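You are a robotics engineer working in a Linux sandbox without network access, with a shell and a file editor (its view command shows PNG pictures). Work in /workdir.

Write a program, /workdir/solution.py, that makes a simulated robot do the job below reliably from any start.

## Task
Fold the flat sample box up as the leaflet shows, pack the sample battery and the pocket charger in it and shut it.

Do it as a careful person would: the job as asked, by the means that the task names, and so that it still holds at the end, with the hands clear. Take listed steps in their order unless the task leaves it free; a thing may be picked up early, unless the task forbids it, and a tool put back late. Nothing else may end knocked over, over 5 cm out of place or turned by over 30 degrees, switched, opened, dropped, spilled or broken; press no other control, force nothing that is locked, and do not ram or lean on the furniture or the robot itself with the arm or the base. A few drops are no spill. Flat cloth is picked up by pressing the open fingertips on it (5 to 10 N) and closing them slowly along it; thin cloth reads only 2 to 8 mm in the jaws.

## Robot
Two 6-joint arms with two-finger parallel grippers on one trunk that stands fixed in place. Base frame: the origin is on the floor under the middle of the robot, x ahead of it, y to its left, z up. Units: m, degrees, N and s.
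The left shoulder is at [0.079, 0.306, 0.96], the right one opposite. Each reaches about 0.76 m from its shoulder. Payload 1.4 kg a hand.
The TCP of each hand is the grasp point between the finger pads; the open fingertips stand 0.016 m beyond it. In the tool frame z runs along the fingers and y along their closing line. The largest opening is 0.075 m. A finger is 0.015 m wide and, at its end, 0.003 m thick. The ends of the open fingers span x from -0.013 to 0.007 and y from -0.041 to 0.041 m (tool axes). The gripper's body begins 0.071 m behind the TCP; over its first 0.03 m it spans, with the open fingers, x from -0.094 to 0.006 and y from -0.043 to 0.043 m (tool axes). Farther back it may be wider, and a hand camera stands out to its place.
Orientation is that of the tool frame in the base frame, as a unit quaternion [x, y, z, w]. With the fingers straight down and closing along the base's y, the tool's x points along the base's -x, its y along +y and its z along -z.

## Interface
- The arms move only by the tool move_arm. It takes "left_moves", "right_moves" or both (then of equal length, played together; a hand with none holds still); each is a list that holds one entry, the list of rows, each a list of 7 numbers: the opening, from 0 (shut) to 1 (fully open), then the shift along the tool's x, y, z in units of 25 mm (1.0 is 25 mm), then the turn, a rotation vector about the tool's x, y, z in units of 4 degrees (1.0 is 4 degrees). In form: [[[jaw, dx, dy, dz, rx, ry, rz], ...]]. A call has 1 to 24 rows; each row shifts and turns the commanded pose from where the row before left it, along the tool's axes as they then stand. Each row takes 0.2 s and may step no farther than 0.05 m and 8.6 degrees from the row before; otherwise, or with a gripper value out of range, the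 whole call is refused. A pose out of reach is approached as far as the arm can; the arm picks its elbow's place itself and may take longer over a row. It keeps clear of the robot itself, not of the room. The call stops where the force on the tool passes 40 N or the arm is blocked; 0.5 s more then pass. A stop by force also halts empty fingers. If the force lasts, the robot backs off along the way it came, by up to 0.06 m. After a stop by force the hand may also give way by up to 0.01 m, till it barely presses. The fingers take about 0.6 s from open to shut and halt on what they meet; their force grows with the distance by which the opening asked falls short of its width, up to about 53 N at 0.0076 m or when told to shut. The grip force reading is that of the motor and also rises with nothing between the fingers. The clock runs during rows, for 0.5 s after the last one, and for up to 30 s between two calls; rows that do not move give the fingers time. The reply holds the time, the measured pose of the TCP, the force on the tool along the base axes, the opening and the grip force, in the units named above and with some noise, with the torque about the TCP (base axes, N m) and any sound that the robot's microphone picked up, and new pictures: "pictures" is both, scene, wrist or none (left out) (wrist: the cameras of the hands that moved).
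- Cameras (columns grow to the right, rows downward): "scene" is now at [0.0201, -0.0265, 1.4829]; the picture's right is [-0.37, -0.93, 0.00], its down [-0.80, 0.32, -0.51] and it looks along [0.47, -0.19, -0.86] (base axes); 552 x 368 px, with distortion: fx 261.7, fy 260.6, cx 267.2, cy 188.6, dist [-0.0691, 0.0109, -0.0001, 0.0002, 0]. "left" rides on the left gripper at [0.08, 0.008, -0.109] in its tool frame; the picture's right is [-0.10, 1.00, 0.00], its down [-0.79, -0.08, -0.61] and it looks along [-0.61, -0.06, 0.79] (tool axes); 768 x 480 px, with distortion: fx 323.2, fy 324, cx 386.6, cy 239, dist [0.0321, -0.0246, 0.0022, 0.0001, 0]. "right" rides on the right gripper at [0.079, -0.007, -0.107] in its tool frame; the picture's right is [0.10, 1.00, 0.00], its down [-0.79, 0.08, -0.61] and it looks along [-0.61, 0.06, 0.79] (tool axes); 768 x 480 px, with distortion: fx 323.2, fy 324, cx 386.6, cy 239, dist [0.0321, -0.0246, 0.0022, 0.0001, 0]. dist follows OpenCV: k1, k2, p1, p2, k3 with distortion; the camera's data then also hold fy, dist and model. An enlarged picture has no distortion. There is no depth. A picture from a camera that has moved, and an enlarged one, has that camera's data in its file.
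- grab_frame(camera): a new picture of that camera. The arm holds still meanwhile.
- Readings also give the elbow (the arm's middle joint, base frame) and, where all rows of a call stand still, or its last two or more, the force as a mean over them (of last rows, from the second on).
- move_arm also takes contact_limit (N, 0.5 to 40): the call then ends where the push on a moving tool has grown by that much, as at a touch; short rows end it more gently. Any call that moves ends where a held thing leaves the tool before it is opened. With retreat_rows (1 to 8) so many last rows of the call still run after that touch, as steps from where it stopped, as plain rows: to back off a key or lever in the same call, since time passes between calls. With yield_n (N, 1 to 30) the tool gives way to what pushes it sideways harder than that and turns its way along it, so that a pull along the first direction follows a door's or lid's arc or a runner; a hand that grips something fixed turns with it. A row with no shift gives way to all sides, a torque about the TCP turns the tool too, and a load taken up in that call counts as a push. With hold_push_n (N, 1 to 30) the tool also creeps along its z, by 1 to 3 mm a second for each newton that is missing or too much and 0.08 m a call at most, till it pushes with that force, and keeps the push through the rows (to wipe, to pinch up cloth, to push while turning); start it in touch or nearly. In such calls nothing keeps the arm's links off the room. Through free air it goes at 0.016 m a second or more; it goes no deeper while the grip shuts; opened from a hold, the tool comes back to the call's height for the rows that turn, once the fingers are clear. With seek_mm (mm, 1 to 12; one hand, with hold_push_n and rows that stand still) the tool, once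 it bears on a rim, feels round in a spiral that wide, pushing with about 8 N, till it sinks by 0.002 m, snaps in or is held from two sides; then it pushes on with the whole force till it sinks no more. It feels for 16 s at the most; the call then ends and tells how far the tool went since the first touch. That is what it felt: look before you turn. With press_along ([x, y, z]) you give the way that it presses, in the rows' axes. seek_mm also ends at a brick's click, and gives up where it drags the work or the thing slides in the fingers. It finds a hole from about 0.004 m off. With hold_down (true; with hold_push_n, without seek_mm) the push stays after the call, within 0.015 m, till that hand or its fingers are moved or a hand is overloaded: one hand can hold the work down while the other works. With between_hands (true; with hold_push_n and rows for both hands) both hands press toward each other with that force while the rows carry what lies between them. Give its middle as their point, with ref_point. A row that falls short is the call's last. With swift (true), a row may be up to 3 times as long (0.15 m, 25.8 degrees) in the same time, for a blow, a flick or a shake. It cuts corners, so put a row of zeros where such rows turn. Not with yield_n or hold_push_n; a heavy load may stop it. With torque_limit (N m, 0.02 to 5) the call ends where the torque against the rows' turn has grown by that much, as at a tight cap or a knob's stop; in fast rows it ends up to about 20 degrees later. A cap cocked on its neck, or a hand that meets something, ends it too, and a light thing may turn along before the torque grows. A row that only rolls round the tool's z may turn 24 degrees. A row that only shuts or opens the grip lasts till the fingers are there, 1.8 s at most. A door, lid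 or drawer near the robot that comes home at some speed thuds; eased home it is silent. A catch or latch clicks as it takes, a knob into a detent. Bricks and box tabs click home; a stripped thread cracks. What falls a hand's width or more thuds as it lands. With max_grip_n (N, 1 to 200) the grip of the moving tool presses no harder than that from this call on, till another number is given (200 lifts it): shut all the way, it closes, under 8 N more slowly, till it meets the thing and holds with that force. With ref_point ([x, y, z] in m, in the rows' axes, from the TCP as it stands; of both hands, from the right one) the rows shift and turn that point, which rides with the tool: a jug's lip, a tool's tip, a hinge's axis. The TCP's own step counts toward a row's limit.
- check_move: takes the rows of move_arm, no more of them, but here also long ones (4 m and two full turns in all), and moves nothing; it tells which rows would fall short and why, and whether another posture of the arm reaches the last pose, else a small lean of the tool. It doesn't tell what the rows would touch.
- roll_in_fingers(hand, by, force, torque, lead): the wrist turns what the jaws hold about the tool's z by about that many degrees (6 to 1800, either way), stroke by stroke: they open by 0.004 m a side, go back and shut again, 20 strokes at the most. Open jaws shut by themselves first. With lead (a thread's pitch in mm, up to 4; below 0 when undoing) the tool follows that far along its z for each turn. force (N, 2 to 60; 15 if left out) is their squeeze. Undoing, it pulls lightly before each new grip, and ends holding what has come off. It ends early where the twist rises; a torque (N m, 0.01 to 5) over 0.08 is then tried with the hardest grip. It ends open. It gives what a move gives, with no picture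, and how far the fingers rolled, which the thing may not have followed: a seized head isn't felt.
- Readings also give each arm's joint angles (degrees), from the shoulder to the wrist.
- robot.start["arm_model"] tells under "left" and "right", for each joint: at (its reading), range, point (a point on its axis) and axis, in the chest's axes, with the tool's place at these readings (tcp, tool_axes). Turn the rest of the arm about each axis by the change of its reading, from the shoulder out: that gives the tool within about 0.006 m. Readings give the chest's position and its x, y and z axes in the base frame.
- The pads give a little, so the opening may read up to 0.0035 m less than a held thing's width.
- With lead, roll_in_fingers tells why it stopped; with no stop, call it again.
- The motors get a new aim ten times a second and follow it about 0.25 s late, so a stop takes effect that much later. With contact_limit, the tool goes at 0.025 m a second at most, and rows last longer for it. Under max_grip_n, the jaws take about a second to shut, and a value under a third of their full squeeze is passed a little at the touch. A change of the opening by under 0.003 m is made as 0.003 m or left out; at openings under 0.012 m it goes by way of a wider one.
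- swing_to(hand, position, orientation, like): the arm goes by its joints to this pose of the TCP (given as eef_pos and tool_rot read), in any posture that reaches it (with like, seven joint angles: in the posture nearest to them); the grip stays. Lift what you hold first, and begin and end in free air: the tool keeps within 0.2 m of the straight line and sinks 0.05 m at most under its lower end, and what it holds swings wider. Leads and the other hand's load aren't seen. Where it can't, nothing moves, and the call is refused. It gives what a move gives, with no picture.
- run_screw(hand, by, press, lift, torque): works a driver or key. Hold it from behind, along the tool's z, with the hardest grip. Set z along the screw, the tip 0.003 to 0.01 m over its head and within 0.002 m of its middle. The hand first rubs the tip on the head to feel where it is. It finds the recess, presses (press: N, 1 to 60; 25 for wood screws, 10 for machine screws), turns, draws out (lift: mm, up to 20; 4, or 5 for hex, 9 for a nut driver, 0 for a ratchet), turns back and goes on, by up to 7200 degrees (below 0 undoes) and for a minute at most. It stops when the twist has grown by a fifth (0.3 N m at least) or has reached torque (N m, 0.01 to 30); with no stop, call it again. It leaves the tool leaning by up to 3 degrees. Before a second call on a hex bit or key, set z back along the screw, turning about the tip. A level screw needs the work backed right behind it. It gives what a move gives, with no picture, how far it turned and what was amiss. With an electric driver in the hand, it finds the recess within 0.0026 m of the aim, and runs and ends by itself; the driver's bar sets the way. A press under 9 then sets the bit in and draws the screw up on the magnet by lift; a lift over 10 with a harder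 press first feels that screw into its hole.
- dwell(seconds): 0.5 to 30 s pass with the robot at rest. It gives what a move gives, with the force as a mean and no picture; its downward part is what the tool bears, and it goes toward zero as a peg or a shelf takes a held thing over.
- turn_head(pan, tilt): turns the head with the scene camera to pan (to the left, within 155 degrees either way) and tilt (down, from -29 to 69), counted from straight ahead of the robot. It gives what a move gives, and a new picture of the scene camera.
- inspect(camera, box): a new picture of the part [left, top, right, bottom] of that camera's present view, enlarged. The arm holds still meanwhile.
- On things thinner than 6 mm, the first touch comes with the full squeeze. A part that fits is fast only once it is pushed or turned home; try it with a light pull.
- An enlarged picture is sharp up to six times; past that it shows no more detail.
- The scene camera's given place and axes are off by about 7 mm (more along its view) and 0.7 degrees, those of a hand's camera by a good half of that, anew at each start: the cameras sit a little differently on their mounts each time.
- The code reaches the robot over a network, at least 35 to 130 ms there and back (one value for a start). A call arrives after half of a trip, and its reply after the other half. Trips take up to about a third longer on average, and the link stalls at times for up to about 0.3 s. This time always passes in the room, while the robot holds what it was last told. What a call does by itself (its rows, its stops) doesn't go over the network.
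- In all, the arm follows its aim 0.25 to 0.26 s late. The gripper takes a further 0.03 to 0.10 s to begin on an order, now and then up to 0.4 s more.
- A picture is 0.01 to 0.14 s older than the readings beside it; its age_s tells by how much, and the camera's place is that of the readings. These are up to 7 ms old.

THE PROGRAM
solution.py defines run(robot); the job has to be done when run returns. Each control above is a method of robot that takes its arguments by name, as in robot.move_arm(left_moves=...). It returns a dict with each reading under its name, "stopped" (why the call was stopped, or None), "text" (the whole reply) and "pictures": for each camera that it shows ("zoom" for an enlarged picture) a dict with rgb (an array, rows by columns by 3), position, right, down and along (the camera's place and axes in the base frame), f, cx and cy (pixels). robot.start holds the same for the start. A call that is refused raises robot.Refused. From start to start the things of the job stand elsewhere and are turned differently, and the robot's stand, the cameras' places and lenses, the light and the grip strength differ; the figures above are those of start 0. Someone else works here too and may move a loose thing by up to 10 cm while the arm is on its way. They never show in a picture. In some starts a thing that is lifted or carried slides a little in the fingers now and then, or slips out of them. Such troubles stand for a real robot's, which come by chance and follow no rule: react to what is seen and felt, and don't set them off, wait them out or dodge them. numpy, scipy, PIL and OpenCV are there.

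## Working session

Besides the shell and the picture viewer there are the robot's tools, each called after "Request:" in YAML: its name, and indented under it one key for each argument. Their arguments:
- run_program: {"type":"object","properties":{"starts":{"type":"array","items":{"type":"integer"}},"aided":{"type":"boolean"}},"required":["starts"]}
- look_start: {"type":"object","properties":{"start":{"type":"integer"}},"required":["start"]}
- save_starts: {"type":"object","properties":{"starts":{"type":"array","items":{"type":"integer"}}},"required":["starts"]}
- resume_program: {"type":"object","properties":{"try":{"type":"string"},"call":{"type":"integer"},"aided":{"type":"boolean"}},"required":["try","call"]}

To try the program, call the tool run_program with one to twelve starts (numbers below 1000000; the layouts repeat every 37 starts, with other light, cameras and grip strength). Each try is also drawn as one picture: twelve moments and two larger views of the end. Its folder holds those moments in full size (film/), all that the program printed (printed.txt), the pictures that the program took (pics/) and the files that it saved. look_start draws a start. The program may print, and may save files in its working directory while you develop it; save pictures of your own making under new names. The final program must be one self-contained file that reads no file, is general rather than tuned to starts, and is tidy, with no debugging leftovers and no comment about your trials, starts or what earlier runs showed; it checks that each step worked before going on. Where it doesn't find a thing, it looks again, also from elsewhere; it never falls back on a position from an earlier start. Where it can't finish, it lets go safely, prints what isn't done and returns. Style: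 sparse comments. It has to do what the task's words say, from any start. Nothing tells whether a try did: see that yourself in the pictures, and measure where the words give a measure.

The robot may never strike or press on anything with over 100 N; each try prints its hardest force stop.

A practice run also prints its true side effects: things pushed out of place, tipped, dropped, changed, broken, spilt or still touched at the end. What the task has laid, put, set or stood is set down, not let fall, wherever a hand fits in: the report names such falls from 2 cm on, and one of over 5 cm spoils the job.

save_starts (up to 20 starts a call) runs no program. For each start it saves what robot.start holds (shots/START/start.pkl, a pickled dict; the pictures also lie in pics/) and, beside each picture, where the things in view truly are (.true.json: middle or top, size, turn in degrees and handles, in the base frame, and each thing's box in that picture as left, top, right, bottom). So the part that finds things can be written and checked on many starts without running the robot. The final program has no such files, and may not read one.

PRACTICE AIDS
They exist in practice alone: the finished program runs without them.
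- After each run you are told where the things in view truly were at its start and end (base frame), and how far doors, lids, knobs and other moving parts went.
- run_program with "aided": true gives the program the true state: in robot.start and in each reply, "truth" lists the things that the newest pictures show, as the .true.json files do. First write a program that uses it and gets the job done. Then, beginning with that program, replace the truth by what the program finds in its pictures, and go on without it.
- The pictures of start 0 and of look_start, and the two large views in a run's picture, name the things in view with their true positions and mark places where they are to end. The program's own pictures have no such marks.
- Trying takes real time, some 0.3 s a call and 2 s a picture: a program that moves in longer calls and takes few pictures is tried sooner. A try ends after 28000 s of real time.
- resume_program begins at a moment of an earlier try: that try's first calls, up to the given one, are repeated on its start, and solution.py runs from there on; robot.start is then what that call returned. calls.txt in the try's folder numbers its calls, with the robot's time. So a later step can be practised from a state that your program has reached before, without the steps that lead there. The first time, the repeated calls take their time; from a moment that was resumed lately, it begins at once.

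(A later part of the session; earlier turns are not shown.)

```bash
cd /workdir; cat src/c_box.py src/d_sight.py
```

```text
Panel = collections.namedtuple('Panel', 'parent hinge axis outline')
CARD = 0.0015  # half the card's thickness
FRONT = ('front wall', 'wall top', 'inner wall')
BACK = ('back wall', 'lid', 'flap')
TRAY = FRONT + ('far side', 'near side', 'far front ear', 'near front ear')
WALLS = TRAY + ('far back ear', 'near back ear')


def part(kind, sx):
    return ('far ' if sx > 0 else 'near ') + kind


def lineage(name):
    return [name] + lineage(PANELS[name].parent) if name != 'floor' else []


def cut_panels():
    """The flat blank about the middle of its floor: x to the far side, y to the lid."""
    panels = {}

    def add(name, parent, outward, corners):
        outline = np.c_[cv2.convexHull(np.float32(corners))[:, 0], np.zeros(len(corners))] / 1e3
        hinge = outward * (outline @ outward).min()
        panels[name] = Panel(parent, hinge, cross(outward, Z), outline)

    for name, parent, (y0, y1), (x0, x1) in (
            ('floor', None, (-66.5, 66.5), (86.5, 86.5)),
            ('front wall', 'floor', (-66.5, -124.7), (88, 88)),
            ('wall top', 'front wall', (-124.7, -131.6), (86.5, 86.5)),
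            ('inner wall', 'wall top', (-131.6, -189.2), (83.7, 81.2)),
            ('back wall', 'floor', (66.5, 124.4), (86.3, 86.3)),
            ('lid', 'back wall', (124.4, 247.5), (82.4, 82.4)),
            ('flap', 'lid', (247.5, 297.8), (76.8, 65.4))):
        add(name, parent, Y * np.sign(y1), [(x0, y0), (x1, y1), (-x1, y1), (-x0, y0)])
    side = np.array([(86.5, -63.3), (144.5, -63.3), (144.5, 63.3), (86.5, 63.3)])
    ear = np.array([(90, 63.3), (142.8, 63.3), (142.8, 104), (133, 124), (90, 124)])
    wing = np.array([(82, 132), (91.5, 133.5), (103, 142), (115.5, 158), (131, 185), (131, 222),
                     (82, 241)])
    for sx in (1, -1):
        add(part('side', sx), 'floor', X * sx, side * [sx, 1])
        add(part('front ear', sx), part('side', sx), -Y, ear * [sx, -1])
        add(part('back ear', sx), part('side', sx), Y, ear * [sx, 1])
        add(part('wing', sx), 'lid', X * sx, wing * [sx, 1])
    return panels


def edge_samples(outline, step, trim):
    """Points along an anticlockwise outline, their outward normals and the lengths they cover."""
    samples = []
    for a, b in zip(outline, np.roll(outline, -1, 0)):
        length = np.linalg.norm(b - a)
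        if length > 0.009:
            count, along = max(2, int(length / step)), (b - a) / length
            samples += [(a + along * u, cross(along, Z), length / count)
                        for u in np.linspace(trim, length - trim, count)]
    return [np.array(column) for column in zip(*samples)]


def area_samples(outline, step=0.016):
    low, high = outline.min(0), outline.max(0)
    xs, ys = (np.linspace(a, b, int((b - a) / step) + 2) for a, b in zip(low[:2], high[:2]))
    polygon = np.float32(outline[:, :2])
    return np.array([(x, y, 0) for x in xs for y in ys
                     if cv2.pointPolygonTest(polygon, (x, y), True) > -0.003])


PANELS = cut_panels()
EDGES = {name: edge_samples(panel.outline, 0.009, 0.004) for name, panel in PANELS.items()}
AREAS = {name: area_samples(panel.outline) for name, panel in PANELS.items()}
HALF_OUTLINE = np.array([
    (32, -189.2), (34, -192.4), (62, -192.4), (64, -189.2), (81.2, -189.2), (83.7, -131.6),
    (88, -126.5), (90, -124), (133, -124), (142.8, -104), (142.8, -64.3), (144.5, -64.3),
    (144.5, 64.3), (142.8, 64.3), (142.8, 104), (133, 124), (90, 124), (86.3, 125.6), (82.4, 132),
    (91.5, 133.5), (103, 142), (115.5, 158), (131, 185), (131, 222), (82.4, 241), (82.4, 248.7),
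    (76.8, 248.7), (65.4, 297.8)]) @ np.eye(3)[:2] / 1e3
OUTLINE = edge_samples(np.r_[HALF_OUTLINE, HALF_OUTLINE[::-1] * [-1, 1, 1]], 0.004, 0.003)


class Box:
    """The box at a place (x, y, yaw) with its creases at given angles."""

    def __init__(self, place, angles=()):
        self.place, self.B = np.array(place, float), rot(Z, place[2])
        self.angles = {**dict.fromkeys(PANELS, 0.0), **dict(angles)}
        self.frames = {None: (self.B, vec(*place[:2], TABLE + CARD))}

    def __getitem__(self, name):
        return self.angles[name]

    def moved(self, place):
        return Box(place, self.angles)

    def bent(self, names, *angles):
        names = [names] if isinstance(names, str) else names
        return Box(self.place, {**self.angles, **dict(zip(names, angles))})

    def frame(self, name):
        if name not in self.frames:
            panel = PANELS[name]
            R, origin = self.frame(panel.parent)
            S = R @ rot(panel.axis, self[name]) if self[name] else R
            self.frames[name] = S, origin + (R - S) @ panel.hinge
        return self.frames[name]

    def axes(self, name):
        return self.frame(name)[0].T

    def put(self, name, points):
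        R, origin = self.frame(name)
        return origin + points @ R.T

    def at(self, name, x, y, z=0):
        return self.put(name, vec(x, y, z))

    def local(self, points):
        return (points - self.at('floor', 0, 0)) @ self.B

    def cloud(self, names=PANELS):
        points = np.concatenate([self.put(name, AREAS[name]) for name in names])
        return np.c_[points, np.zeros(len(points))]

    def solids(self, names=PANELS):
        outlines = {name: PANELS[name].outline for name in names}
        return [self.put(name, np.r_[outline + CARD * Z, outline - CARD * Z])
                for name, outline in outlines.items()]

    def visible_edges(self, eye):
        """Points on the panels' edges that no other panel hides, with a step along each edge."""
        points = np.concatenate([self.put(name, EDGES[name][0]) for name in PANELS])
        steps = np.concatenate([cross(Z, normal) * length[:, None] @ self.axes(name)
                                for name, (_, normal, length) in EDGES.items()])
        seen = np.ones(len(points), bool)
        for name, (rim, normal, _) in EDGES.items():
            R, origin = self.frame(name)
            local, viewer = (points - origin) @ R, (eye - origin) @ R
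            behind = np.flatnonzero(local[:, 2] * np.sign(viewer[2]) < -0.002)
            local = local[behind]
            hits = local + (viewer - local) * local[:, 2:] / (local[:, 2:] - viewer[2])
            seen[behind[(hits @ normal.T < (rim * normal).sum(1)).all(1)]] = False
        return points[seen], steps[seen]


class Item:
    """A thing to pack: its size (length, width, height), and its place along the box's x."""

    def __init__(self, name, size, blue, berth):
        self.name, self.size, self.blue, self.berth = name, vec(*size), blue, berth
        self.place, self.packed = None, False

    def moved(self, place):
        item = copy.copy(self)
        item.place = place
        return item

    def near(self, other, distance):
        return other is not None and np.linalg.norm((other.place - self.place)[:2]) < distance

    def in_berth(self, box):
        return self.moved(vec(*box.at('floor', self.berth, 0.004)[:2], box.place[2] + 90))

    def put(self, fractions):
        fractions = np.array(list(fractions))
        return vec(*self.place[:2], TABLE) + fractions * self.size @ rot(Z, self.place[2]).T

    def top(self):
        return self.put([(0, 0, 1)])[0]

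    def solids(self):
        return [self.put(itertools.product((-0.5, 0.5), (-0.5, 0.5), (0, 1)))]

    def cloud(self):
        points = self.put(itertools.product(np.linspace(-0.5, 0.5, 5), (-0.5, 0, 0.5), [1]))
        return np.c_[points, np.zeros(len(points))]
APEX = vec(0.0059, 0, 0.0144)  # where the fingertips' outline peaks in a hand camera's picture


class Picture:
    def __init__(self, data, arms):
        flip = arms[0].flip
        self.rgb, self.position = data['rgb'], data['position'] * flip
        self.axes = (np.array([data[key] for key in ('right', 'down', 'along')]) * flip).T
        self.f, self.centre = vec(data['f'], data.get('fy', data['f'])), vec(data['cx'], data['cy'])
        self.dist = np.array(data.get('dist', [0] * 5), float)
        self.size = np.array(self.rgb.shape[1::-1])
        self.clear = np.ones(self.rgb.shape[:2], np.uint8)
        for arm in arms:
            self.hide(arm.outline())

    def hide(self, balls):
        for (x, y, z), radius in zip((balls[:, :3] - self.position) @ self.axes, balls[:, 3]):
            if z > radius + 0.04 and np.hypot(x, y) < 2.5 * z:
                radius = (radius + min(0.016, 0.08 * z)) * np.linalg.norm([x, y, z]) / z ** 2
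                centre = self.centre + self.f * vec(x, y) / z
                cv2.circle(self.clear, centre.astype(int).tolist(), int(radius * self.f[0]), 0, -1)

    def moved(self, shift, turn):
        picture = copy.copy(self)
        picture.position, picture.axes = self.position + shift, turn @ self.axes
        return picture

    def project(self, points):
        local = (points - self.position) @ self.axes
        x, y = np.moveaxis(local[..., :2] / np.maximum(local[..., 2:], 1e-3), -1, 0)
        k1, k2, p1, p2, _ = self.dist
        r = np.minimum(x * x + y * y, 3)
        k = 1 + k1 * r + k2 * r * r
        return self.centre + self.f * np.stack([x * k + 2 * p1 * x * y + p2 * (r + 2 * x * x),
                                                y * k + 2 * p2 * x * y + p1 * (r + 2 * y * y)], -1)

    def ray(self, pixel):
        distorted = ((pixel - self.centre) / self.f)[None, None]
        return self.axes @ np.r_[cv2.undistortPoints(distorted, np.eye(3), self.dist)[0, 0], 1]

    def align(self, box, reaches):
        """Moves the camera till the flat blank's outline fits; also gives the fit's information."""
        rgb = self.rgb.astype(np.float32)
        white = white_of(rgb[::3, ::3].reshape(-1, 3))
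        warmth = cv2.GaussianBlur(rgb[..., 0] / white[0] - rgb[..., 2] / white[2], (0, 0), 0.7)
        light = (rgb / white).mean(2)
        rim, outward = box.put('floor', OUTLINE[0] + CARD * Z), OUTLINE[1] @ box.B.T
        picture = self
        for reach in reaches:
            pixels = picture.project(rim)
            inside = ((pixels > 4) & (pixels < self.size - 5)).all(1)
            if inside.sum() < 40:
                return None
            points, normals, pixels = rim[inside], outward[inside], pixels[inside]
            along = picture.project(points + 0.001 * cross(Z, normals)) - pixels
            across = along[:, ::-1] * [1, -1] / np.linalg.norm(along, axis=1)[:, None]
            out = picture.project(points + 0.001 * normals) - pixels
            across *= np.sign((across * out).sum(1))[:, None]
            scan = np.arange(-reach - 2, reach + 2.01, 0.5)
            profile = sample(warmth, pixels[:, None] + across[:, None] * scan[:, None])
            drop, scan = profile[:, :-4] - profile[:, 4:], scan[2:-2]
            peak = np.argmax(drop * (1 - 0.3 * np.abs(scan) / reach), 1).clip(1, len(scan) - 2)
            a, b, c = (drop[np.arange(len(peak)), peak + k] for k in (-1, 0, 1))
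            found = scan[peak] + 0.25 * np.clip((a - c) / np.minimum(a - 2 * b + c, -1e-6), -2, 2)
            good = (b > 0.08) & (sample(light, pixels + across * (found + 7)[:, None]) > 0.45)
            trust = good * np.where(((points - picture.position) * normals).sum(1) < 0, 0.3, 1)
            J = np.stack([((picture.moved(d[:3], expm(d[3:])).project(points) - pixels) * across)
                          .sum(1) / 1e-4 for d in np.eye(6) * 1e-4], 1)
            change, damping = np.zeros(6), np.diag([1, 1, 1, .04, .04, .04]) * (40 * reach) ** 2
            for _ in range(6):
                miss = found - J @ change
                weight = trust / (1 + (4 * miss / reach) ** 2) ** 2
                information = J.T @ (J * weight[:, None])
                change = np.linalg.solve(information + damping, J.T @ (weight * found))
            picture = picture.moved(change[:3], expm(change[3:]))
        fitting = (good & (np.abs(miss) < 1.5)).sum()
        return (picture, information) if fitting > max(60, 0.7 * good.sum()) else None

    def mount_error(self, arm):
        """How far the open fingertips show from where the camera's given place puts them."""
        light = cv2.GaussianBlur(self.rgb.max(2).astype(np.float32), (0, 0), 0.6)
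        span, rays = arm.width + 0.003, []
        for sy in (-1, 1):
            u, v = self.project(arm.p + arm.R @ (APEX + sy * span / 2 * Y)).astype(int)
            window = cv2.resize(light[v - 40:v + 50, u - 40:u + 40], None, fx=4, fy=4,
                                interpolation=cv2.INTER_CUBIC)
            dark, bright = np.percentile(window[-40:], 12), np.percentile(window[:120], 40)
            labels = cv2.connectedComponents(np.uint8(window < (dark + bright) / 2))[1]
            if bright < dark + 40 or not labels[-1].any():
                return None
            y, x = np.nonzero(labels == np.bincount(labels[-1])[1:].argmax() + 1)
            top = y < y.min() + 14
            if y.min() < 10 or not 100 < top.sum() < 450:
                return None
            ray = self.ray((vec(x[top].mean(), y[top].mean()) + 0.5) / 4 + (u - 40.5, v - 40.5))
            rays.append(ray @ arm.R / np.linalg.norm((ray @ arm.R)[::2]))
        apex = np.mean(rays, 0) * span / (rays[1][1] - rays[0][1])
        return (self.position - arm.p) @ arm.R + apex - APEX


def sample(image, pixels):
    return map_coordinates(image, [pixels[..., 1], pixels[..., 0]], order=1, mode='nearest')


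def warmth_of(rgb):
    return (rgb[..., 0] - rgb[..., 2]) / (rgb[..., 0] + rgb[..., 2] + 0.1)


def white_of(colours):
    """The colour of the table or a label: pale, and cooler than the card."""
    pallor = colours.min(1)
    pale = colours[pallor >= 0.6 * np.percentile(pallor, 98)]
    warmth = warmth_of(pale)
    return np.maximum(np.percentile(pale[warmth < np.percentile(warmth, 10) + 0.08], 60, 0), 1)


def disc(radius):
    return cv2.getStructuringElement(cv2.MORPH_ELLIPSE, (2 * int(radius) + 1,) * 2)


def crowding(pixels, tx, ty, length, span=9):
    """How many edges fall together at each point; they have to share its evidence."""
    pairs = cKDTree(pixels).query_pairs(span, output_type='ndarray')
    i, j = np.r_[pairs, pairs[:, ::-1]].T
    dx, dy = (pixels[j] - pixels[i]).T
    along, across = np.abs(dx * tx[i] + dy * ty[i]), dx * ty[i] - dy * tx[i]
    shares = length[j] * (1 - along / span) * np.exp(-(across / 3) ** 2)
    return np.maximum((length + np.bincount(i, shares, len(pixels))) / span, 1)


class TopView:
    """A picture redrawn as it falls on the table, in colours relative to the table's."""

    def __init__(self, picture, low, high, scale):
        self.eye, self.low, self.scale = picture.position, np.array(low), scale
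        x, y = np.meshgrid(*(np.arange(a, b, scale) for a, b in zip(low, high)))
        self.grid = np.dstack([x, y])
        pixels = np.float32(picture.project(np.dstack([x, y, np.full_like(x, TABLE)])))
        rgb = np.float32(cv2.remap(picture.rgb, pixels, None, cv2.INTER_LINEAR))
        self.clear = cv2.remap(picture.clear, pixels, None, cv2.INTER_NEAREST) > 0
        rgb /= white_of(rgb[self.clear]) if self.clear.any() else 1
        self.warmth = warmth_of(rgb)
        self.light, self.blue = rgb.mean(2), self.warmth < -0.13
        self.card = self.evidence(np.clip((self.warmth - 0.115) / 0.05, -1, 1))
        self.card[self.grown(np.uint8(self.blue), 0.003) > 0] = 0
        smooth = cv2.GaussianBlur(np.log(self.light + 0.1), (0, 0), 0.9)
        gx, gy = (cv2.Sobel(smooth, cv2.CV_32F, *d) * self.clear / 8 for d in ((1, 0), (0, 1)))
        self.slopes = [cv2.GaussianBlur(g, (0, 0), 1.2) for g in (gx * gx, gx * gy, gy * gy)]

    def evidence(self, votes):
        return np.float32(np.where(self.clear, votes, 0))

    def grown(self, mask, margin):
        return cv2.dilate(mask, disc(margin / self.scale))

    def pixels(self, points):
        rays = points - self.eye
        reach = (TABLE - self.eye[2]) / np.minimum(rays[:, 2:], -0.01)
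        return (self.eye[:2] + rays[:, :2] * reach - self.low) / self.scale

    def silhouette(self, solids, shape=None, shift=0):
        mask = np.zeros(shape or self.light.shape, np.uint8)
        for solid in solids:
            corners = np.int32((self.pixels(solid) + shift) * 16)
            cv2.fillConvexPoly(mask, cv2.convexHull(corners), 1, shift=4)
        return mask

    def covered(self, things, margin):
        solids = [solid for thing in things for solid in thing.solids()]
        return self.grown(self.silhouette(solids), margin) > 0

    def cover(self, thing, evidence):
        """The area of the thing's outline that looks like it, less what does not, in mm2."""
        mask = self.silhouette(thing.solids())
        return cv2.mean(evidence, mask)[0] * cv2.countNonZero(mask) * (1e3 * self.scale) ** 2

    def agreement(self, thing, evidence):
        """From 1 down: how well the outline is filled, and how free the band round it is."""
        mask = self.silhouette(thing.solids())
        band = self.grown(mask, 0.012) > self.grown(mask, 0.003)
        inside, outside = evidence[mask > 0], evidence[band]
        return min(inside.sum() / (np.abs(inside).sum() + 0.02 * inside.size + 1),
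                   -outside.sum() / (np.abs(outside).sum() + 1) + 0.2)

    def locate(self, thing, evidence, yaws, radius):
        """The thing at its best place in the whole view."""
        half, found = int(radius / self.scale), []
        shift = half - (thing.place[:2] - self.low) / self.scale
        for yaw in yaws:
            turned = thing.moved(vec(*thing.place[:2], yaw))
            mask = self.silhouette(turned.solids(), (2 * half + 1,) * 2, shift)
            kernel = np.float32(2 * mask) - self.grown(mask, 0.016)
            fit = cv2.filter2D(evidence, -1, kernel, borderType=cv2.BORDER_CONSTANT)
            _, score, _, (u, v) = cv2.minMaxLoc(fit)
            found.append((score, *self.grid[v, u], yaw))
        return thing.moved(vec(*max(found)[1:]))

    def settle(self, thing, evidence):
        steps = np.diag([3 * self.scale, 3 * self.scale, 3])
        place = climb(lambda x: self.cover(thing.moved(x), evidence), thing.place, steps)[0]
        return thing.moved(place)

    def match(self, box):
        points, steps = box.visible_edges(self.eye)
        pixels = self.pixels(points)
        along = self.pixels(points + steps) - pixels
        length = np.linalg.norm(along, axis=1) + 1e-6
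        (tx, ty), (xx, xy, yy) = along.T / length, (sample(g, pixels) for g in self.slopes)
        energy = np.maximum(ty * ty * xx - 2 * tx * ty * xy + tx * tx * yy, 0)
        weight = length * (xx + yy > 0) / crowding(pixels, tx, ty, length)
        edges = (energy / (energy + 0.02 ** 2) - 0.35) @ weight * 1e3 * self.scale
        sunk = max(0, TABLE - points[:, 2].min())
        return self.cover(box, self.card) + 5 * edges - 2e5 * sunk

    def fit(self, box, loose, groups=()):
        """Refines the place and the loose creases, after trying all angles for each group."""
        for group in groups:
            scan = np.arange(0, 110, (4, 10, 15)[len(group) - 1])
            tried = [box.bent(group, *a) for a in itertools.product(scan, repeat=len(group))]
            tried = sorted(tried, key=lambda b: -self.cover(b, self.card))[:60]
            tried = sorted(tried, key=lambda b: -self.match(b))[:2 * len(group) - 1] + [box]
            box = max((self.refine(b, group, 2) for b in tried), key=self.match)
        return self.refine(box, sorted(loose), 4)

    def refine(self, box, names, rounds):
        def shaped(x):
            return box.moved(x[:3]).bent(names, *x[3:])

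        def score(x):
            return self.match(shaped(x)) - 8 * np.abs(x - start)[3:].sum()

        start = np.r_[box.place, [box[name] for name in names]]
        steps = list(np.diag([0.003, 0.003, 1.5] + [6] * len(names)))
        steps += [steps[3 + k] - steps[3 + names.index(PANELS[name].parent)]
                  for k, name in enumerate(names)
                  if PANELS[name].parent in names and name in FRONT + BACK]
        return shaped(climb(score, start, np.array(steps), rounds)[0])

    def casing(self, item):
        dark = (self.light < 0.5) & (self.warmth < 0.15) & ~self.blue
        return (self.blue if item.blue else dark) & self.clear

    def enclosed(self, casing):
        """A casing's colour, filled in with the label that it surrounds."""
        mask = np.uint8(casing)
        for contour in cv2.findContours(mask, cv2.RETR_LIST, cv2.CHAIN_APPROX_SIMPLE)[0]:
            hull = cv2.convexHull(contour)
            if cv2.contourArea(hull) * self.scale ** 2 < 0.008:
                cv2.fillConvexPoly(mask, hull, 1)
        return mask & (self.warmth < 0.15)

    def looks_like(self, item, box):
        """Evidence for the item; there is none against it where the box's walls may hide it."""
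        casing = self.casing(item)
        if not item.blue:
            casing &= self.grown(self.enclosed(self.blue), 0.003) == 0
        mask = self.enclosed(casing)
        walls = self.silhouette(box.solids(WALLS))
        return self.evidence(np.where(mask, 1, walls - 1.0))

    def shows(self, item, evidence):
        outline = self.silhouette(item.solids()) > 0
        share = self.casing(item)[outline].sum() / ((evidence[outline] != 0).sum() + 1)
        seen = (evidence[outline] > 0).sum() * self.scale ** 2 / (item.size[0] * item.size[1])
        return self.agreement(item, evidence) > 0.6 and 0.15 < share < 0.8 and seen > 0.4


class Table:
    """The table's front edge, its free spots, and the leaflet as a wall of points."""

    def __init__(self, view, things):
        taken = view.covered(things, 0.02)
        self.edge = self.front_edge(view, view.clear & ~taken)
        x, y = view.grid[..., 0], view.grid[..., 1]
        printed = (view.slopes[0] + view.slopes[2] > 0.03 ** 2) & view.clear & ~taken
        printed = np.uint8(printed & (x > self.edge + 0.1) & (np.abs(y) < 0.42))
        for operation in (cv2.MORPH_CLOSE, cv2.MORPH_OPEN):
            printed = cv2.morphologyEx(printed, operation, disc(0.012 / view.scale))
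        rows = np.flatnonzero(printed.any(1))[::4]
        feet = view.grid[rows, printed[rows].argmax(1)]
        self.wall = np.array([(x + 0.45 * up, y, TABLE + up, 0.01) for x, y in feet if x < 0.8
                              for up in np.arange(0, 0.28, 0.025)] + [(1, 0, TABLE, 0)])
        bare = (view.light > 0.7) & (np.abs(view.warmth) < 0.07) & view.clear & (printed == 0)
        depth = cv2.distanceTransform(np.uint8((bare | taken) & (x > self.edge)), cv2.DIST_L2, 5)
        self.spots = view.grid[::3, ::3][depth[::3, ::3] * view.scale > 0.055]

    @staticmethod
    def front_edge(view, free):
        """The x of the farthest line across the view at which the light drops toward the robot."""
        light = np.where(free, np.log(view.light + 0.1), np.nan)
        drop = np.roll(light, -2, 1) - np.roll(light, 2, 1)
        xs = np.arange(0.17, 0.42, 0.002)
        x, slope, y = np.meshgrid(xs, np.linspace(-0.04, 0.04, 9), np.arange(-0.4, 0.4, 0.01),
                                  indexing='ij')
        drops = sample(drop, (np.stack([x + slope * y, y], -1) - view.low) / view.scale)
        score = (np.nansum(drops.clip(-0.1, 0.4), 2) / (np.isfinite(drops).sum(2) + 2)).max(1)
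        last = xs[score >= min(0.13, score.max())][-1]
        return xs[np.argmax(score * (xs > last - 0.02) * (xs <= last))]
```

```bash
cd /workdir; cat src/e_cell.py src/g_job.py
```

```text
WHOLE_TABLE = (0.1, -0.7), (0.9, 0.7)


class Cell(Rig):
    """The rig with its cameras, and what it knows of the box, the items and the table."""

    def __init__(self, robot):
        super().__init__(robot)
        self.box = self.table = self.pan = self.overview = None
        self.items = [Item('battery', (0.085, 0.05, 0.017), True, -0.034),
                      Item('charger', (0.068, 0.044, 0.018), False, 0.036)]
        self.head_error, self.pressed = (ZERO, np.eye(3)), False

    def placed_items(self, but=None):
        return [item.in_berth(self.box) if item.packed else item for item in self.items
                if item.place is not None and not (but and but.name == item.name)]

    def obstacles(self, but=None):
        if self.table is None:
            return super().obstacles()
        clouds = [thing.cloud() for thing in [self.box] + self.placed_items(but)]
        return np.concatenate(clouds + [self.table.wall])

    def face(self, pan):
        if pan != self.pan:
            reply = self.call('turn_head', pan=pan, tilt=60)
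            self.pan, self.overview = pan, Picture(reply['pictures']['scene'], self.arms)

    def head_picture(self, low, high):
        """An enlarged picture of that part of the table."""
        corners = self.overview.project(
            np.array([(x, y, TABLE) for x, y in itertools.product(*zip(low, high))]))
        size = self.overview.size
        half = size / 2 * np.clip((np.ptp(corners, axis=0) / size).max(), 0.17, 1)
        middle = np.clip((corners.min(0) + corners.max(0)) / 2, half, size - half)
        frame = np.r_[middle - half, middle + half].round().astype(int).tolist()
        reply = self.call('inspect', camera='scene', box=frame)
        picture = Picture(reply['pictures']['zoom'], self.arms)
        (shift, turn), axes = self.head_error, picture.axes
        return picture.moved(axes @ shift, axes @ turn @ axes.T)

    def hand_picture(self, arm):
        picture = Picture(self.call('grab_frame', camera=arm.name)['pictures'][arm.name], self.arms)
        if arm.jaw == 1 and (mount := picture.mount_error(arm)) is not None:
            arm.mounts += [mount] if np.abs(mount).max() < 0.015 else []
        tip, R = arm.real()
        turn, mount = R @ arm.R.T, np.median(arm.mounts or [ZERO], 0)
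        position = tip - R @ (TIP + mount) + turn @ (picture.position - arm.p)
        return picture.moved(position - picture.position, turn)

    def view(self, low, high, scale, arm=None):
        picture = self.hand_picture(arm) if arm else self.head_picture(low, high)
        return TopView(picture, low, high, scale)

    def lookouts(self):
        """Brings one camera after the other to bear on the table; None stands for the head's."""
        for pan in (0, 25, -25):
            self.face(pan)
            yield None
        for arm in self.arms:
            self.travel({arm: Pose(vec(0.33, 0.24 * arm.side, 0.99), tool(-20 * arm.side), 0)})
            yield arm
            self.park()

    def around_box(self):
        corners = np.array([self.box.at('floor', x, y)
                            for x in (-0.17, 0.17) for y in (-0.22, 0.33)])
        return corners.min(0)[:2] - [0, 0.02], corners.max(0)[:2] + [0.07, 0.02]

    def box_view(self):
        self.face(0)
        view = self.view(*self.around_box(), 0.001)
        view.card[view.covered(self.placed_items(), 0.012) & (view.card < 0)] = 0
        return view

    def feel_card(self, arm):
        if arm.width < 0.0009:
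            raise Hitch('the card is not between the fingers')

    def see(self, *groups):
        """Measures the box anew; the creases in groups may have any angle by now."""
        loose = {parent for group in groups for name in group for parent in lineage(name)}
        if self.clicks >= 2:
            self.box = self.box.bent(TRAY, 90, 81, 98, 90, 90, 90, 90)
            loose, groups = loose - set(TRAY), [group for group in groups if group[0] not in TRAY]
        elif FRONT in groups:
            loose |= set(TRAY)
        lookouts = self.lookouts()
        while True:
            view = self.box_view()
            box = view.fit(self.box, loose, groups)
            if view.agreement(box, view.card) > 0.78:
                roll = box['wall top'] + box['inner wall']
                top = min(0.6 * roll, 81)
                self.box = box.bent(FRONT[1:], top, roll - top)
                return
            if (arm := next(lookouts, False)) is False:
                raise Hitch('the box is not to be seen')
            view = self.view(*WHOLE_TABLE, 0.004, arm)
            yaws = self.box.place[2] + np.arange(-48, 49, 6)
            self.box = view.settle(view.locate(self.box, view.card, yaws, 0.34), view.card)
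            self.park()

    def spot(self, item, arm=None, radius=0.1):
        """The item as a close look near its supposed place shows it, or None."""
        view = self.view(item.place[:2] - radius, item.place[:2] + radius, 0.0015, arm)
        evidence = view.looks_like(item, self.box)
        item = view.settle(view.locate(item, evidence, range(0, 180, 10), 0.08), evidence)
        return item if view.shows(item, evidence) else None

    def find(self, item):
        self.face(0)
        guess, item.place = item.moved(item.place), None
        if guess.place is not None and guess.near(found := self.spot(guess), 0.03):
            item.place = found.place
            return
        for arm in self.lookouts():
            view = self.view(*WHOLE_TABLE, 0.004, arm)
            evidence = view.looks_like(item, self.box)
            for _ in range(3):
                guess = view.locate(item.moved(vec(0.45, 0, 0)), evidence, range(0, 180, 15), 0.08)
                if guess.near(found := self.spot(guess, arm), 0.03):
                    item.place = found.place
                    return
                evidence[np.linalg.norm(view.grid - guess.place[:2], axis=2) < 0.06] = -1
        raise Hitch(f'the {item.name} is not to be seen')

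    def survey(self):
        """Finds the blank, the items and the table. A lid lying to the right mirrors the world."""
        for arm in self.lookouts():
            view = self.view(*WHOLE_TABLE, 0.004, arm)
            box = view.locate(Box((0.42, 0, 0)), view.card, range(-180, 180, 6), 0.34)
            self.box = view.settle(box, view.card)
            if view.agreement(self.box, view.card) > 0.7:
                break
        else:
            raise Hitch('the flat box is not to be seen')
        x, y, yaw = self.box.place
        if abs(yaw) > 90:
            self.left, self.right, self.pan = self.right, self.left, None
            self.box = Box((x, -y, wrap(180 - yaw)))
            for arm in self.arms:
                arm.mirror()
        self.park()
        self.head_error = ZERO, np.eye(3)
        self.see()
        picture = self.head_picture(*self.around_box())
        if fit := picture.align(self.box, (8, 5, 4, 3, 3, 3)):
            self.head_error = ((fit[0].position - picture.position) @ picture.axes,
                               picture.axes.T @ fit[0].axes)
        for item in self.items:
            self.find(item)
        self.face(0)
        self.table = Table(self.view(*WHOLE_TABLE, 0.004), [self.box] + self.items)

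    def approach(self, goals):
        """Brings the hands up to the box, and checks that it still lies where it was seen."""
        self.travel(goals)
        view = self.box_view()
        box = view.refine(self.box, [], 2)
        if (np.abs(box.place - self.box.place) > (0.008, 0.008, 4)).any():
            raise Hitch('the box has moved')

    def sight(self, arm, pose):
        """Learns the arm's error from its camera's picture of the flat blank."""
        self.approach({arm: pose})
        picture, (tip, R) = self.hand_picture(arm), arm.real()
        view = TopView(picture, *self.around_box(), 0.004)
        seen = view.settle(self.box, view.card)
        turn = self.box.B @ seen.B.T
        eye = self.box.at('floor', 0, 0) + turn @ (picture.position - seen.at('floor', 0, 0))
        guess = picture.moved(eye - picture.position, turn)
        if fit := guess.align(self.box, (30, 20, 12, 8, 5, 4, 3, 3)):
            turn = fit[0].axes @ picture.axes.T
            lever, J = turn @ (tip - picture.position), np.eye(6)
            J[:3, 3:] = cross(np.eye(3), lever).T
            noise = 0.16 * J @ np.linalg.inv(fit[1] + 1e-3 * np.eye(6)) @ J.T
            arm.learn(fit[0].position + lever, turn @ R, noise)

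    def calibrate(self, count):
        spots = (((-0.05, 0.14, 0.08), -30, 0), ((-0.08, 0.04, 0.08), -75, 30),
                 ((0.06, 0.03, 0.06), -60, 15), ((-0.06, 0.09, 0.05), 0, 20),
                 ((-0.02, 0.11, 0.05), -100, 15), ((-0.02, 0.08, 0.09), -45, 10))
        for arm in self.arms:
            for offset, azimuth, tilt in spots[arm.sightings:] + spots[:arm.sightings]:
                if arm.sightings < count:
                    tip = self.box.at('floor', 0, 0.04) + vec(*offset) * [1, arm.side, 1]
                    tip[0] = np.clip(tip[0], 0.3, min(0.46, self.table.wall[:, 0].min() - 0.11))
                    poses = [Pose(point, tool(azimuth * arm.side, tilt), 1)
                             for point in np.linspace(tip, (0.35, 0.2 * arm.side, tip[2]), 12)]
                    self.sight(arm, roomy(poses, lambda pose: leeway(self, {arm: [pose]})))
            self.park()


class Rehearsal:
    """Stands in for the cell, to tell the least room that an action has with the box at a place."""
    other = Rig.other

    def __init__(self, cell, place, action):
        self.left, self.right, self.table, self.clicks = cell.left, cell.right, cell.table, 0
        self.box, self.joints, self.jaws, self.bodies = cell.box.moved(place), {}, {}, {}
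        self.swept = [self.box.cloud()]
        self.rooms = [gap(self.swept[0], self.table.wall) - 0.012,
                      place[0] - self.table.edge - 0.05]
        action(self)
        self.least = min(self.rooms)

    def wait(self, *_):
        pass

    feel_card = expect = wait

    def approach(self, goals):
        self.go({arm: [pose] for arm, pose in goals.items()})

    def go(self, ways, **_):
        for poses in itertools.zip_longest(*ways.values()):
            for arm, pose in zip(ways, poses):
                if pose:
                    self.take(arm, pose)
            if len(self.bodies) == 2:
                self.rooms.append(arms_gap(*self.bodies.values()) + 0.004)

    def track(self, ways, *_):
        self.go(ways)
        return dict.fromkeys(ways, ZERO)

    def take(self, arm, pose):
        q, miss = arm.solve(pose.tip, pose.R, self.joints.get(arm))
        self.joints[arm], command = q, arm.loaded(q, pose)
        self.jaws[arm] = self.jaws.get(arm, 0) if pose.jaw is None else pose.jaw
        true, believed = self.bodies[arm] = arm.body(q, self.jaws[arm], command)
        self.swept.append(true[SOLID][true[SOLID, 2] - true[SOLID, 3] < TABLE + 0.03])
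        self.rooms += [arm.slack(q, command) - miss, trunk_gap(believed) - 0.018,
                       gap(true[SOLID], self.table.wall)]
        x, _, z = pose.tip + pose.R @ pose.at - (self.table.edge, 0, TABLE)
        if pose.force[2] < -5:
            self.rooms.append(x + (0.03 if z > 0.02 else -0.004))
        elif pose.force[2] < 0 and z < 0.005:
            self.rooms.append(abs(x + 0.004) - 0.014)


def leeway(cell, ways):
    """The least room that the arms have along these ways."""
    rehearsal = Rehearsal(cell, cell.box.place, lambda stand_in: stand_in.go(ways))
    return min(rehearsal.rooms[2:])


def roomy(options, space, enough=0.015):
    """The first option that leaves space enough, or else the one that leaves most."""
    tried = []
    for option in options:
        tried.append((space(option), option))
        if tried[-1][0] >= enough:
            break
    return max(tried, key=lambda pair: pair[0])[1]
def reaching(arm, point):
    """Tool orientations for pressing on that point, the most natural first."""
    x, y = point[:2] - arm.point[0, :2]
    return [tool(np.degrees(np.arctan2(y, x)) + turn, tilt, roll) for tilt in (12, 22, 30, 36, 43)
            for turn, roll in ((0, 0), (-40, 0), (40, 0), (0, 90), (0, -90))]


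class Drag:
    """Closed fingertips that press on the first point of a path and draw it along."""

    def __init__(self, cell, press, choices):
        """Takes for each arm the first of its paths that leaves it room."""
        self.paths, self.down, obstacles = {}, -press * Z, cell.obstacles()

        def space(ways):
            first = ways[arm][0]
            body = arm.balls(arm.solve(first.tip, first.R)[0], 0)[SOLID]
            raised = obstacles[obstacles[:, 2] > TABLE + 0.025]
            return min(leeway(cell, ways), gap(body, raised) + 0.005)

        for arm, paths in choices.items():
            options = [{**self.paths, arm: [Pose(point, R, 0, self.down) for point in path]}
                       for path in paths for R in reaching(arm, path[0])]
            self.paths = roomy(options, space)

    def hover(self, height=0.04):
        return {arm: path[0].but(height * Z) for arm, path in self.paths.items()}

    def draw(self, cell):
        down, landings, ways = self.down, {}, {}
        for arm, path in self.paths.items():
            first = path[0].but()
            landings[arm] = [first.but(0.015 * Z), first.but(0.005 * Z), first,
                             first.but(force=down / 2), first.but(force=down)]
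            moves = [(b, b.tip - a.tip) for a, b in zip(path, path[1:])]
            way = [pose.but(force=down - 0.45 * down[2] * move / (np.linalg.norm(move) + 0.001))
                   for pose, move in moves]
            ways[arm] = way + way[-1:] * 2
        cell.go(landings, step=0.012)
        cell.go(ways, step=0.012)
        cell.arrive({arm: way[-1] for arm, way in ways.items()})
        ends = {arm: Pose(*arm.real()) for arm in ways}
        cell.go({arm: [end.but(force=down), end, end, end.but(0.04 * Z)]
                 for arm, end in ends.items()})


def between(box, place, count=7):
    return [box.moved(x) for x in np.linspace(box.place, place, count)]


def slide_item(cell, item, goal):
    if over_box(cell, item, 0.02):
        raise Hitch(f'the {item.name} lies on the box')
    arm = hand_for(cell, item)
    drag = Drag(cell, 5.5, {arm: [np.linspace(item.top(), vec(*goal, item.top()[2]), 3)]})
    cell.travel(drag.hover(0.09))
    if not item.near(cell.spot(item, arm, 0.16), 0.025):
        raise Hitch(f'the {item.name} has moved')
    drag.draw(cell)
    item.place = vec(*goal, item.place[2])
    cell.park()
    cell.find(item)


def over_box(cell, item, margin):
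    return distances(item.place[None], cell.box.cloud(['floor', 'back wall', 'lid'])).min() < margin


def distances(points, cloud):
    return np.linalg.norm(points[:, None, :2] - cloud[:, :2], axis=2).min(1)


def free_spot(cell, item, cloud):
    """The nearest spot for the item that is in easy reach and well away from the cloud."""
    spots, side = cell.table.spots, np.sign(item.place[1])
    others = [other.cloud() for other in cell.placed_items(but=item)]
    clearance = distances(spots, np.concatenate([cloud, cell.table.wall] + others))
    reach = np.linalg.norm(spots - (0.06, 0.3 * side), axis=1)
    cost = (np.linalg.norm(spots - item.place[:2], axis=1) + 20 * np.maximum(0.105 - clearance, 0)
            + 5 * np.maximum(np.abs(reach - 0.35) - 0.1, 0))
    best = spots[cost.argsort()[:240:4]]
    graspable = (spot for spot in best if grasp(cell, item.moved(vec(*spot, item.place[2]))))
    return next(graspable, best[0])


def upright(box):
    return box['near side'] > 70


def move_box(cell, place):
    steps = between(cell.box, place)
    if upright(cell.box):
        holds = roomy(([side_hold(cell, sx, box) for box in steps] for sx in (-1, 1)),
                      lambda holds: leeway(cell, {cell.right: [hold.pose for hold in holds]}), 0)
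        cell.approach({cell.right: holds[0].hover()})
        holds[0].land(1)
        cell.go({cell.right: [hold.pressed(1) for hold in holds + holds[-1:]]}, step=0.012, turn=4)
        cell.arrive({cell.right: holds[-1].pressed(1)})
        holds[-1].pose = Pose(*cell.right.real(), 0)
        holds[-1].leave()
    else:
        def paths(*ys):
            return [[box.at('floor', x, y, CARD) for box in steps[::2]]
                    for y in ys for x in (0, 0.05, -0.05)]

        drag = Drag(cell, 8, {cell.left: paths(0.22, 0.19, 0.15, 0.1),
                              cell.right: paths(-0.16, -0.1, -0.05)})
        cell.approach(drag.hover())
        drag.draw(cell)
    cell.box = steps[-1]
    cell.park()
    cell.see()


def work_place(cell, action):
    """The place for the box that leaves the action room enough, with the least upheaval."""
    home = vec(0.4, -0.048, 0)

    def try_hold(rehearsal):
        if upright(cell.box):
            rehearsal.go({cell.right: [side_hold(rehearsal, -1).pressed(1)]})

    def score(place):
        least = min(Rehearsal(cell, place, trial).least for trial in (action, try_hold))
        upheaval = np.abs(place - cell.box.place) + 2 * np.abs(place - home)
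        return min(least, 0.014) - upheaval @ (0.01, 0.01, 3e-5)

    starts = [home + off for off in itertools.product((-0.03, 0.03), (-0.08, 0), (-65, -20, 0, 20))]
    starts = sorted(starts + [cell.box.place], key=score)[-2:]
    found = [climb(score, start, np.diag([0.02, 0.03, 10]), 3) for start in starts]
    return max(found, key=lambda result: result[1])[0]


def arrange(cell, action):
    """Brings the box to where there is room for the action, and clears the items out of the way."""
    for tolerance in (0.005, 0.007, 0.01, 0.015, 1):
        loose = [item for item in cell.items if not item.packed]
        for item in loose:
            cell.find(item)
        trial = Rehearsal(cell, cell.box.place, action)
        if trial.least < 0.009 - tolerance and tolerance < 1:
            better = Rehearsal(cell, work_place(cell, action), action)
            trial = better if better.least > trial.least + tolerance - 0.002 else trial
        place = trial.box.place
        swept = np.concatenate(trial.swept + [box.cloud() for box in between(cell.box, place, 4)])
        for item in loose * 3:
            if distances(item.cloud(), swept).min() < 0.035 and not in_box(cell, item):
                slide_item(cell, item, free_spot(cell, item, swept))
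        if (place == cell.box.place).all():
            return
        move_box(cell, place)


def in_box(cell, item):
    return (np.abs(cell.box.local(item.top())[:2]) < (0.08, 0.06)).all()


def seated(cell, item):
    """Whether the item lies in the box, clear of where the wings and the flap will go."""
    corners = cell.box.local(item.cloud()[:, :3])[:, :2]
    return (np.abs(corners - (0, 0.006)) < (0.078, 0.06)).all()


def hand_for(cell, item):
    return cell.left if item.place[1] > 0 else cell.right


def grasp(cell, item):
    """A grasp across the item that is in reach and clear of the rest, or None."""
    arm, inside, options = hand_for(cell, item), in_box(cell, item), []
    other, obstacles = cell.other(arm), cell.obstacles(but=item)
    jaw = (item.size[1] + 0.012) / OPENING if inside else 1
    for azimuth in wrap(item.place[2] + vec(0, 180)):
        pose = Pose(vec(*item.place[:2], TABLE + 0.004 + 2 * CARD * inside), tool(azimuth), jaw)
        (q, miss), above = arm.solve(pose.tip, pose.R), arm.solve(pose.tip + 0.06 * Z, pose.R)[1]
        space = room(arm.body(q, jaw), other.body(other.aim, other.jaw), obstacles)
        if max(miss, above) < 0.002 and space > (0.003 if inside else 0.01):
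            options.append((abs(azimuth + 30 * arm.side), pose))
    return min(options, key=lambda option: option[0])[1] if options else None


def carry_way(cell, item):
    """From near the item, low round the open lid and over a wall, down to the item's berth."""
    box, side = cell.box, hand_for(cell, item).side
    x, y, _ = box.local(item.top())
    if in_box(cell, item):
        spots = []
    elif y < -abs(x):
        spots = [(x, min(y, -0.135)), (item.berth, -0.135)]
    else:
        spots = [(np.copysign(max(abs(x), 0.15), x), y), (np.copysign(0.15, x), 0.004)]
    points = [(*spot, 0.035) for spot in spots] + [(*spot, 0.078) for spot in spots[1:]]
    points += [(item.berth, 0.004, z) for z in (0.078, 0.016, 0.0055)]
    R = tool(wrap(box.place[2] + 90 + 45 * side, 180) - 45 * side)
    return [Pose(box.at('floor', *point), R, 0) for point in points]


def try_carry(rehearsal, item):
    way = carry_way(rehearsal, item)
    rehearsal.go({hand_for(rehearsal, item): way})
    rehearsal.rooms += [pose.tip[0] - rehearsal.table.edge - 0.035 for pose in way[1:]]


def carry_in(cell, item):
    arm, pose, way = hand_for(cell, item), grasp(cell, item), carry_way(cell, item)
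    above = (0.07 if in_box(cell, item) else 0.035) * Z
    cell.travel({arm: pose.but(above + 0.015 * Z)})
    seen = cell.spot(item, arm, 0.16)
    if seen is None or not (pose := grasp(cell, seen)) or hand_for(cell, seen) is not arm:
        raise Hitch(f'the {item.name} has moved')
    if not item.near(seen, 0.02):
        item.place = seen.place
        return carry_in(cell, item)

    def check_grip():
        if abs(arm.width - item.size[1] + 0.001) > 0.006:
            raise Hitch(f'the {item.name} is not in the hand')

    cell.go({arm: [pose.but(above), pose.but(0.02 * Z), pose, pose]})
    cell.go({arm: [pose.but(jaw=0)] * 7}, max_grip_n=25)
    check_grip()
    item.place = None
    cell.go({arm: [pose.but(above, 0)]})
    cell.travel({arm: way[0]})
    cell.go({arm: way[:-1]}, step=0.03)
    check_grip()
    cell.go({arm: [way[-1]] + [way[-1].but(force=-2 * Z)] * 2})
    opened = way[-1].but(jaw=(item.size[1] + 0.008) / OPENING)
    cell.go({arm: [opened] * 3 + [opened.but(0.08 * Z)]}, max_grip_n=200)
    item.place = item.in_berth(cell.box).place


def nudge(cell, item):
    """Draws an item that has come to lie against a wall of the box to its berth."""
    hold = side_hold(cell, 1 if cell.box.local(item.top())[0] < 0 else -1)
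    path = np.linspace(item.top(), item.in_berth(cell.box).top(), 3) + 2 * CARD * Z
    drag = Drag(cell, 5.5, {cell.left: [path]})
    cell.approach({cell.right: hold.hover(), **drag.hover()})
    hold.land(3)
    drag.draw(cell)
    hold.leave()


def pack(cell, item):
    if grasp(cell, item):
        carry_in(cell, item)
    elif in_box(cell, item):
        nudge(cell, item)
    else:
        return slide_item(cell, item, free_spot(cell, item, cell.box.cloud()))
    cell.park()
    cell.see()
    for thing in cell.items:
        if thing.packed:
            thing.place, thing.packed = thing.in_berth(cell.box).place, False
        cell.find(thing)
        thing.packed = seated(cell, thing)


def try_tuck(rehearsal):
    """The box stays where it is shut, so it should stand wholly on the table there."""
    tuck_flap(rehearsal)
    rehearsal.rooms.append(rehearsal.box.place[0] - rehearsal.table.edge - 0.082)


Step = collections.namedtuple('Step', 'name done action trial creases')


def plan(cell):
    """The leaflet's steps in stages; a stage is over once its last step is done."""
    def step(name, done, action, creases, **arguments):
        action = functools.partial(action, **arguments)
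        return Step(name, done, action, action, creases)

    def fold(name, angle, action, creases=None, **arguments):
        return step(f'the {name}', lambda: cell.box[name] > angle, action, creases or [(name,)],
                    **arguments)

    def calibration(count, trial):
        return Step('the calibration', lambda: min(arm.sightings for arm in cell.arms) >= count,
                    lambda _: cell.calibrate(count), trial, [])

    def packing(item):
        return Step(f'packing the {item.name}', lambda: item.packed, lambda _: pack(cell, item),
                    lambda rehearsal: grasp(cell, item) and try_carry(rehearsal, item), [])

    def front_lifted():
        return cell.box.at('inner wall', 0, -0.1892)[2] > TABLE + 0.06 or cell.box['wall top'] > 45

    def lid_lifted():
        return cell.box.at('flap', 0, 0.2978)[2] > TABLE + 0.016

    def tucked():
        return cell.box['back wall'] > 78 and cell.box['lid'] > 68

    def shut():
        return cell.pressed and tucked() and cell.box['back wall'] + cell.box['lid'] > 176

    sides = [fold(part('side', sx), angle, action, sx=sx) for sx in (1, -1)
             for angle, action in ((42, lift_side), (72, set_side))]
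    return [
        [calibration(2, None), calibration(5, sides[0].action)],
        sides,
        [*(fold(part('front ear', sx), 76, fold_ear, end=-1, sx=sx) for sx in (1, -1)),
         step('the front wall', front_lifted, lift_front, [FRONT]),
         step('the inner wall', lambda: cell.clicks >= 2, roll_front, [FRONT])],
        [fold(part('back ear', sx), 76, fold_ear, end=1, sx=sx) for sx in (1, -1)],
        [step('lifting the lid', lid_lifted, lift_lid, [BACK[:2]]),
         fold('back wall', 22, fold_back, [BACK[:2]])],
        [*(fold(part('wing', sx), 80, fold_wing, sx=sx) for sx in (1, -1)),
         fold('flap', 48, fold_flap), *map(packing, cell.items),
         Step('tucking the flap in', tucked, tuck_flap, try_tuck, [BACK]),
         step('shutting the lid', shut, press_lid, [BACK])]]


def attempt(cell, action):
    """Runs the action and parks the arms; after a hitch it lets go first."""
    for _ in range(3):
        try:
            action()
            return cell.park()
        except (Hitch, ArithmeticError, LookupError, ValueError, cv2.error) as hitch:
            print('Hitch:', hitch)
            cell.let_go()
            action = cell.reset_commands


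def work(cell):
    """Takes the first step of each stage that is not done; gives the steps that are left."""
    stages = plan(cell)
    while stages:
        tries = collections.Counter()
        while not stages[0][-1].done():
            undone = [step for step in stages[0] if not step.done()]
            step = undone[0]
            tries[step.action] += 1
            if tries[step.action] > 6:
                return list(dict.fromkeys(step.name for step in sum(stages[1:], undone)))

            def act():
                if step.trial:
                    arrange(cell, step.trial)
                step.action(cell)

            attempt(cell, act)
            attempt(cell, lambda: cell.see(*step.creases))
        stages.pop(0)
    return []


def run(robot):
    cell = Cell(robot)
    attempt(cell, cell.reset_commands)
    for _ in range(3):
        if cell.table is None:
            attempt(cell, cell.survey)
    undone = work(cell) if cell.table else ['all of the job']
    print(f'Not done: {", ".join(undone)}.' if undone else 'The box is folded, packed and shut.')
```

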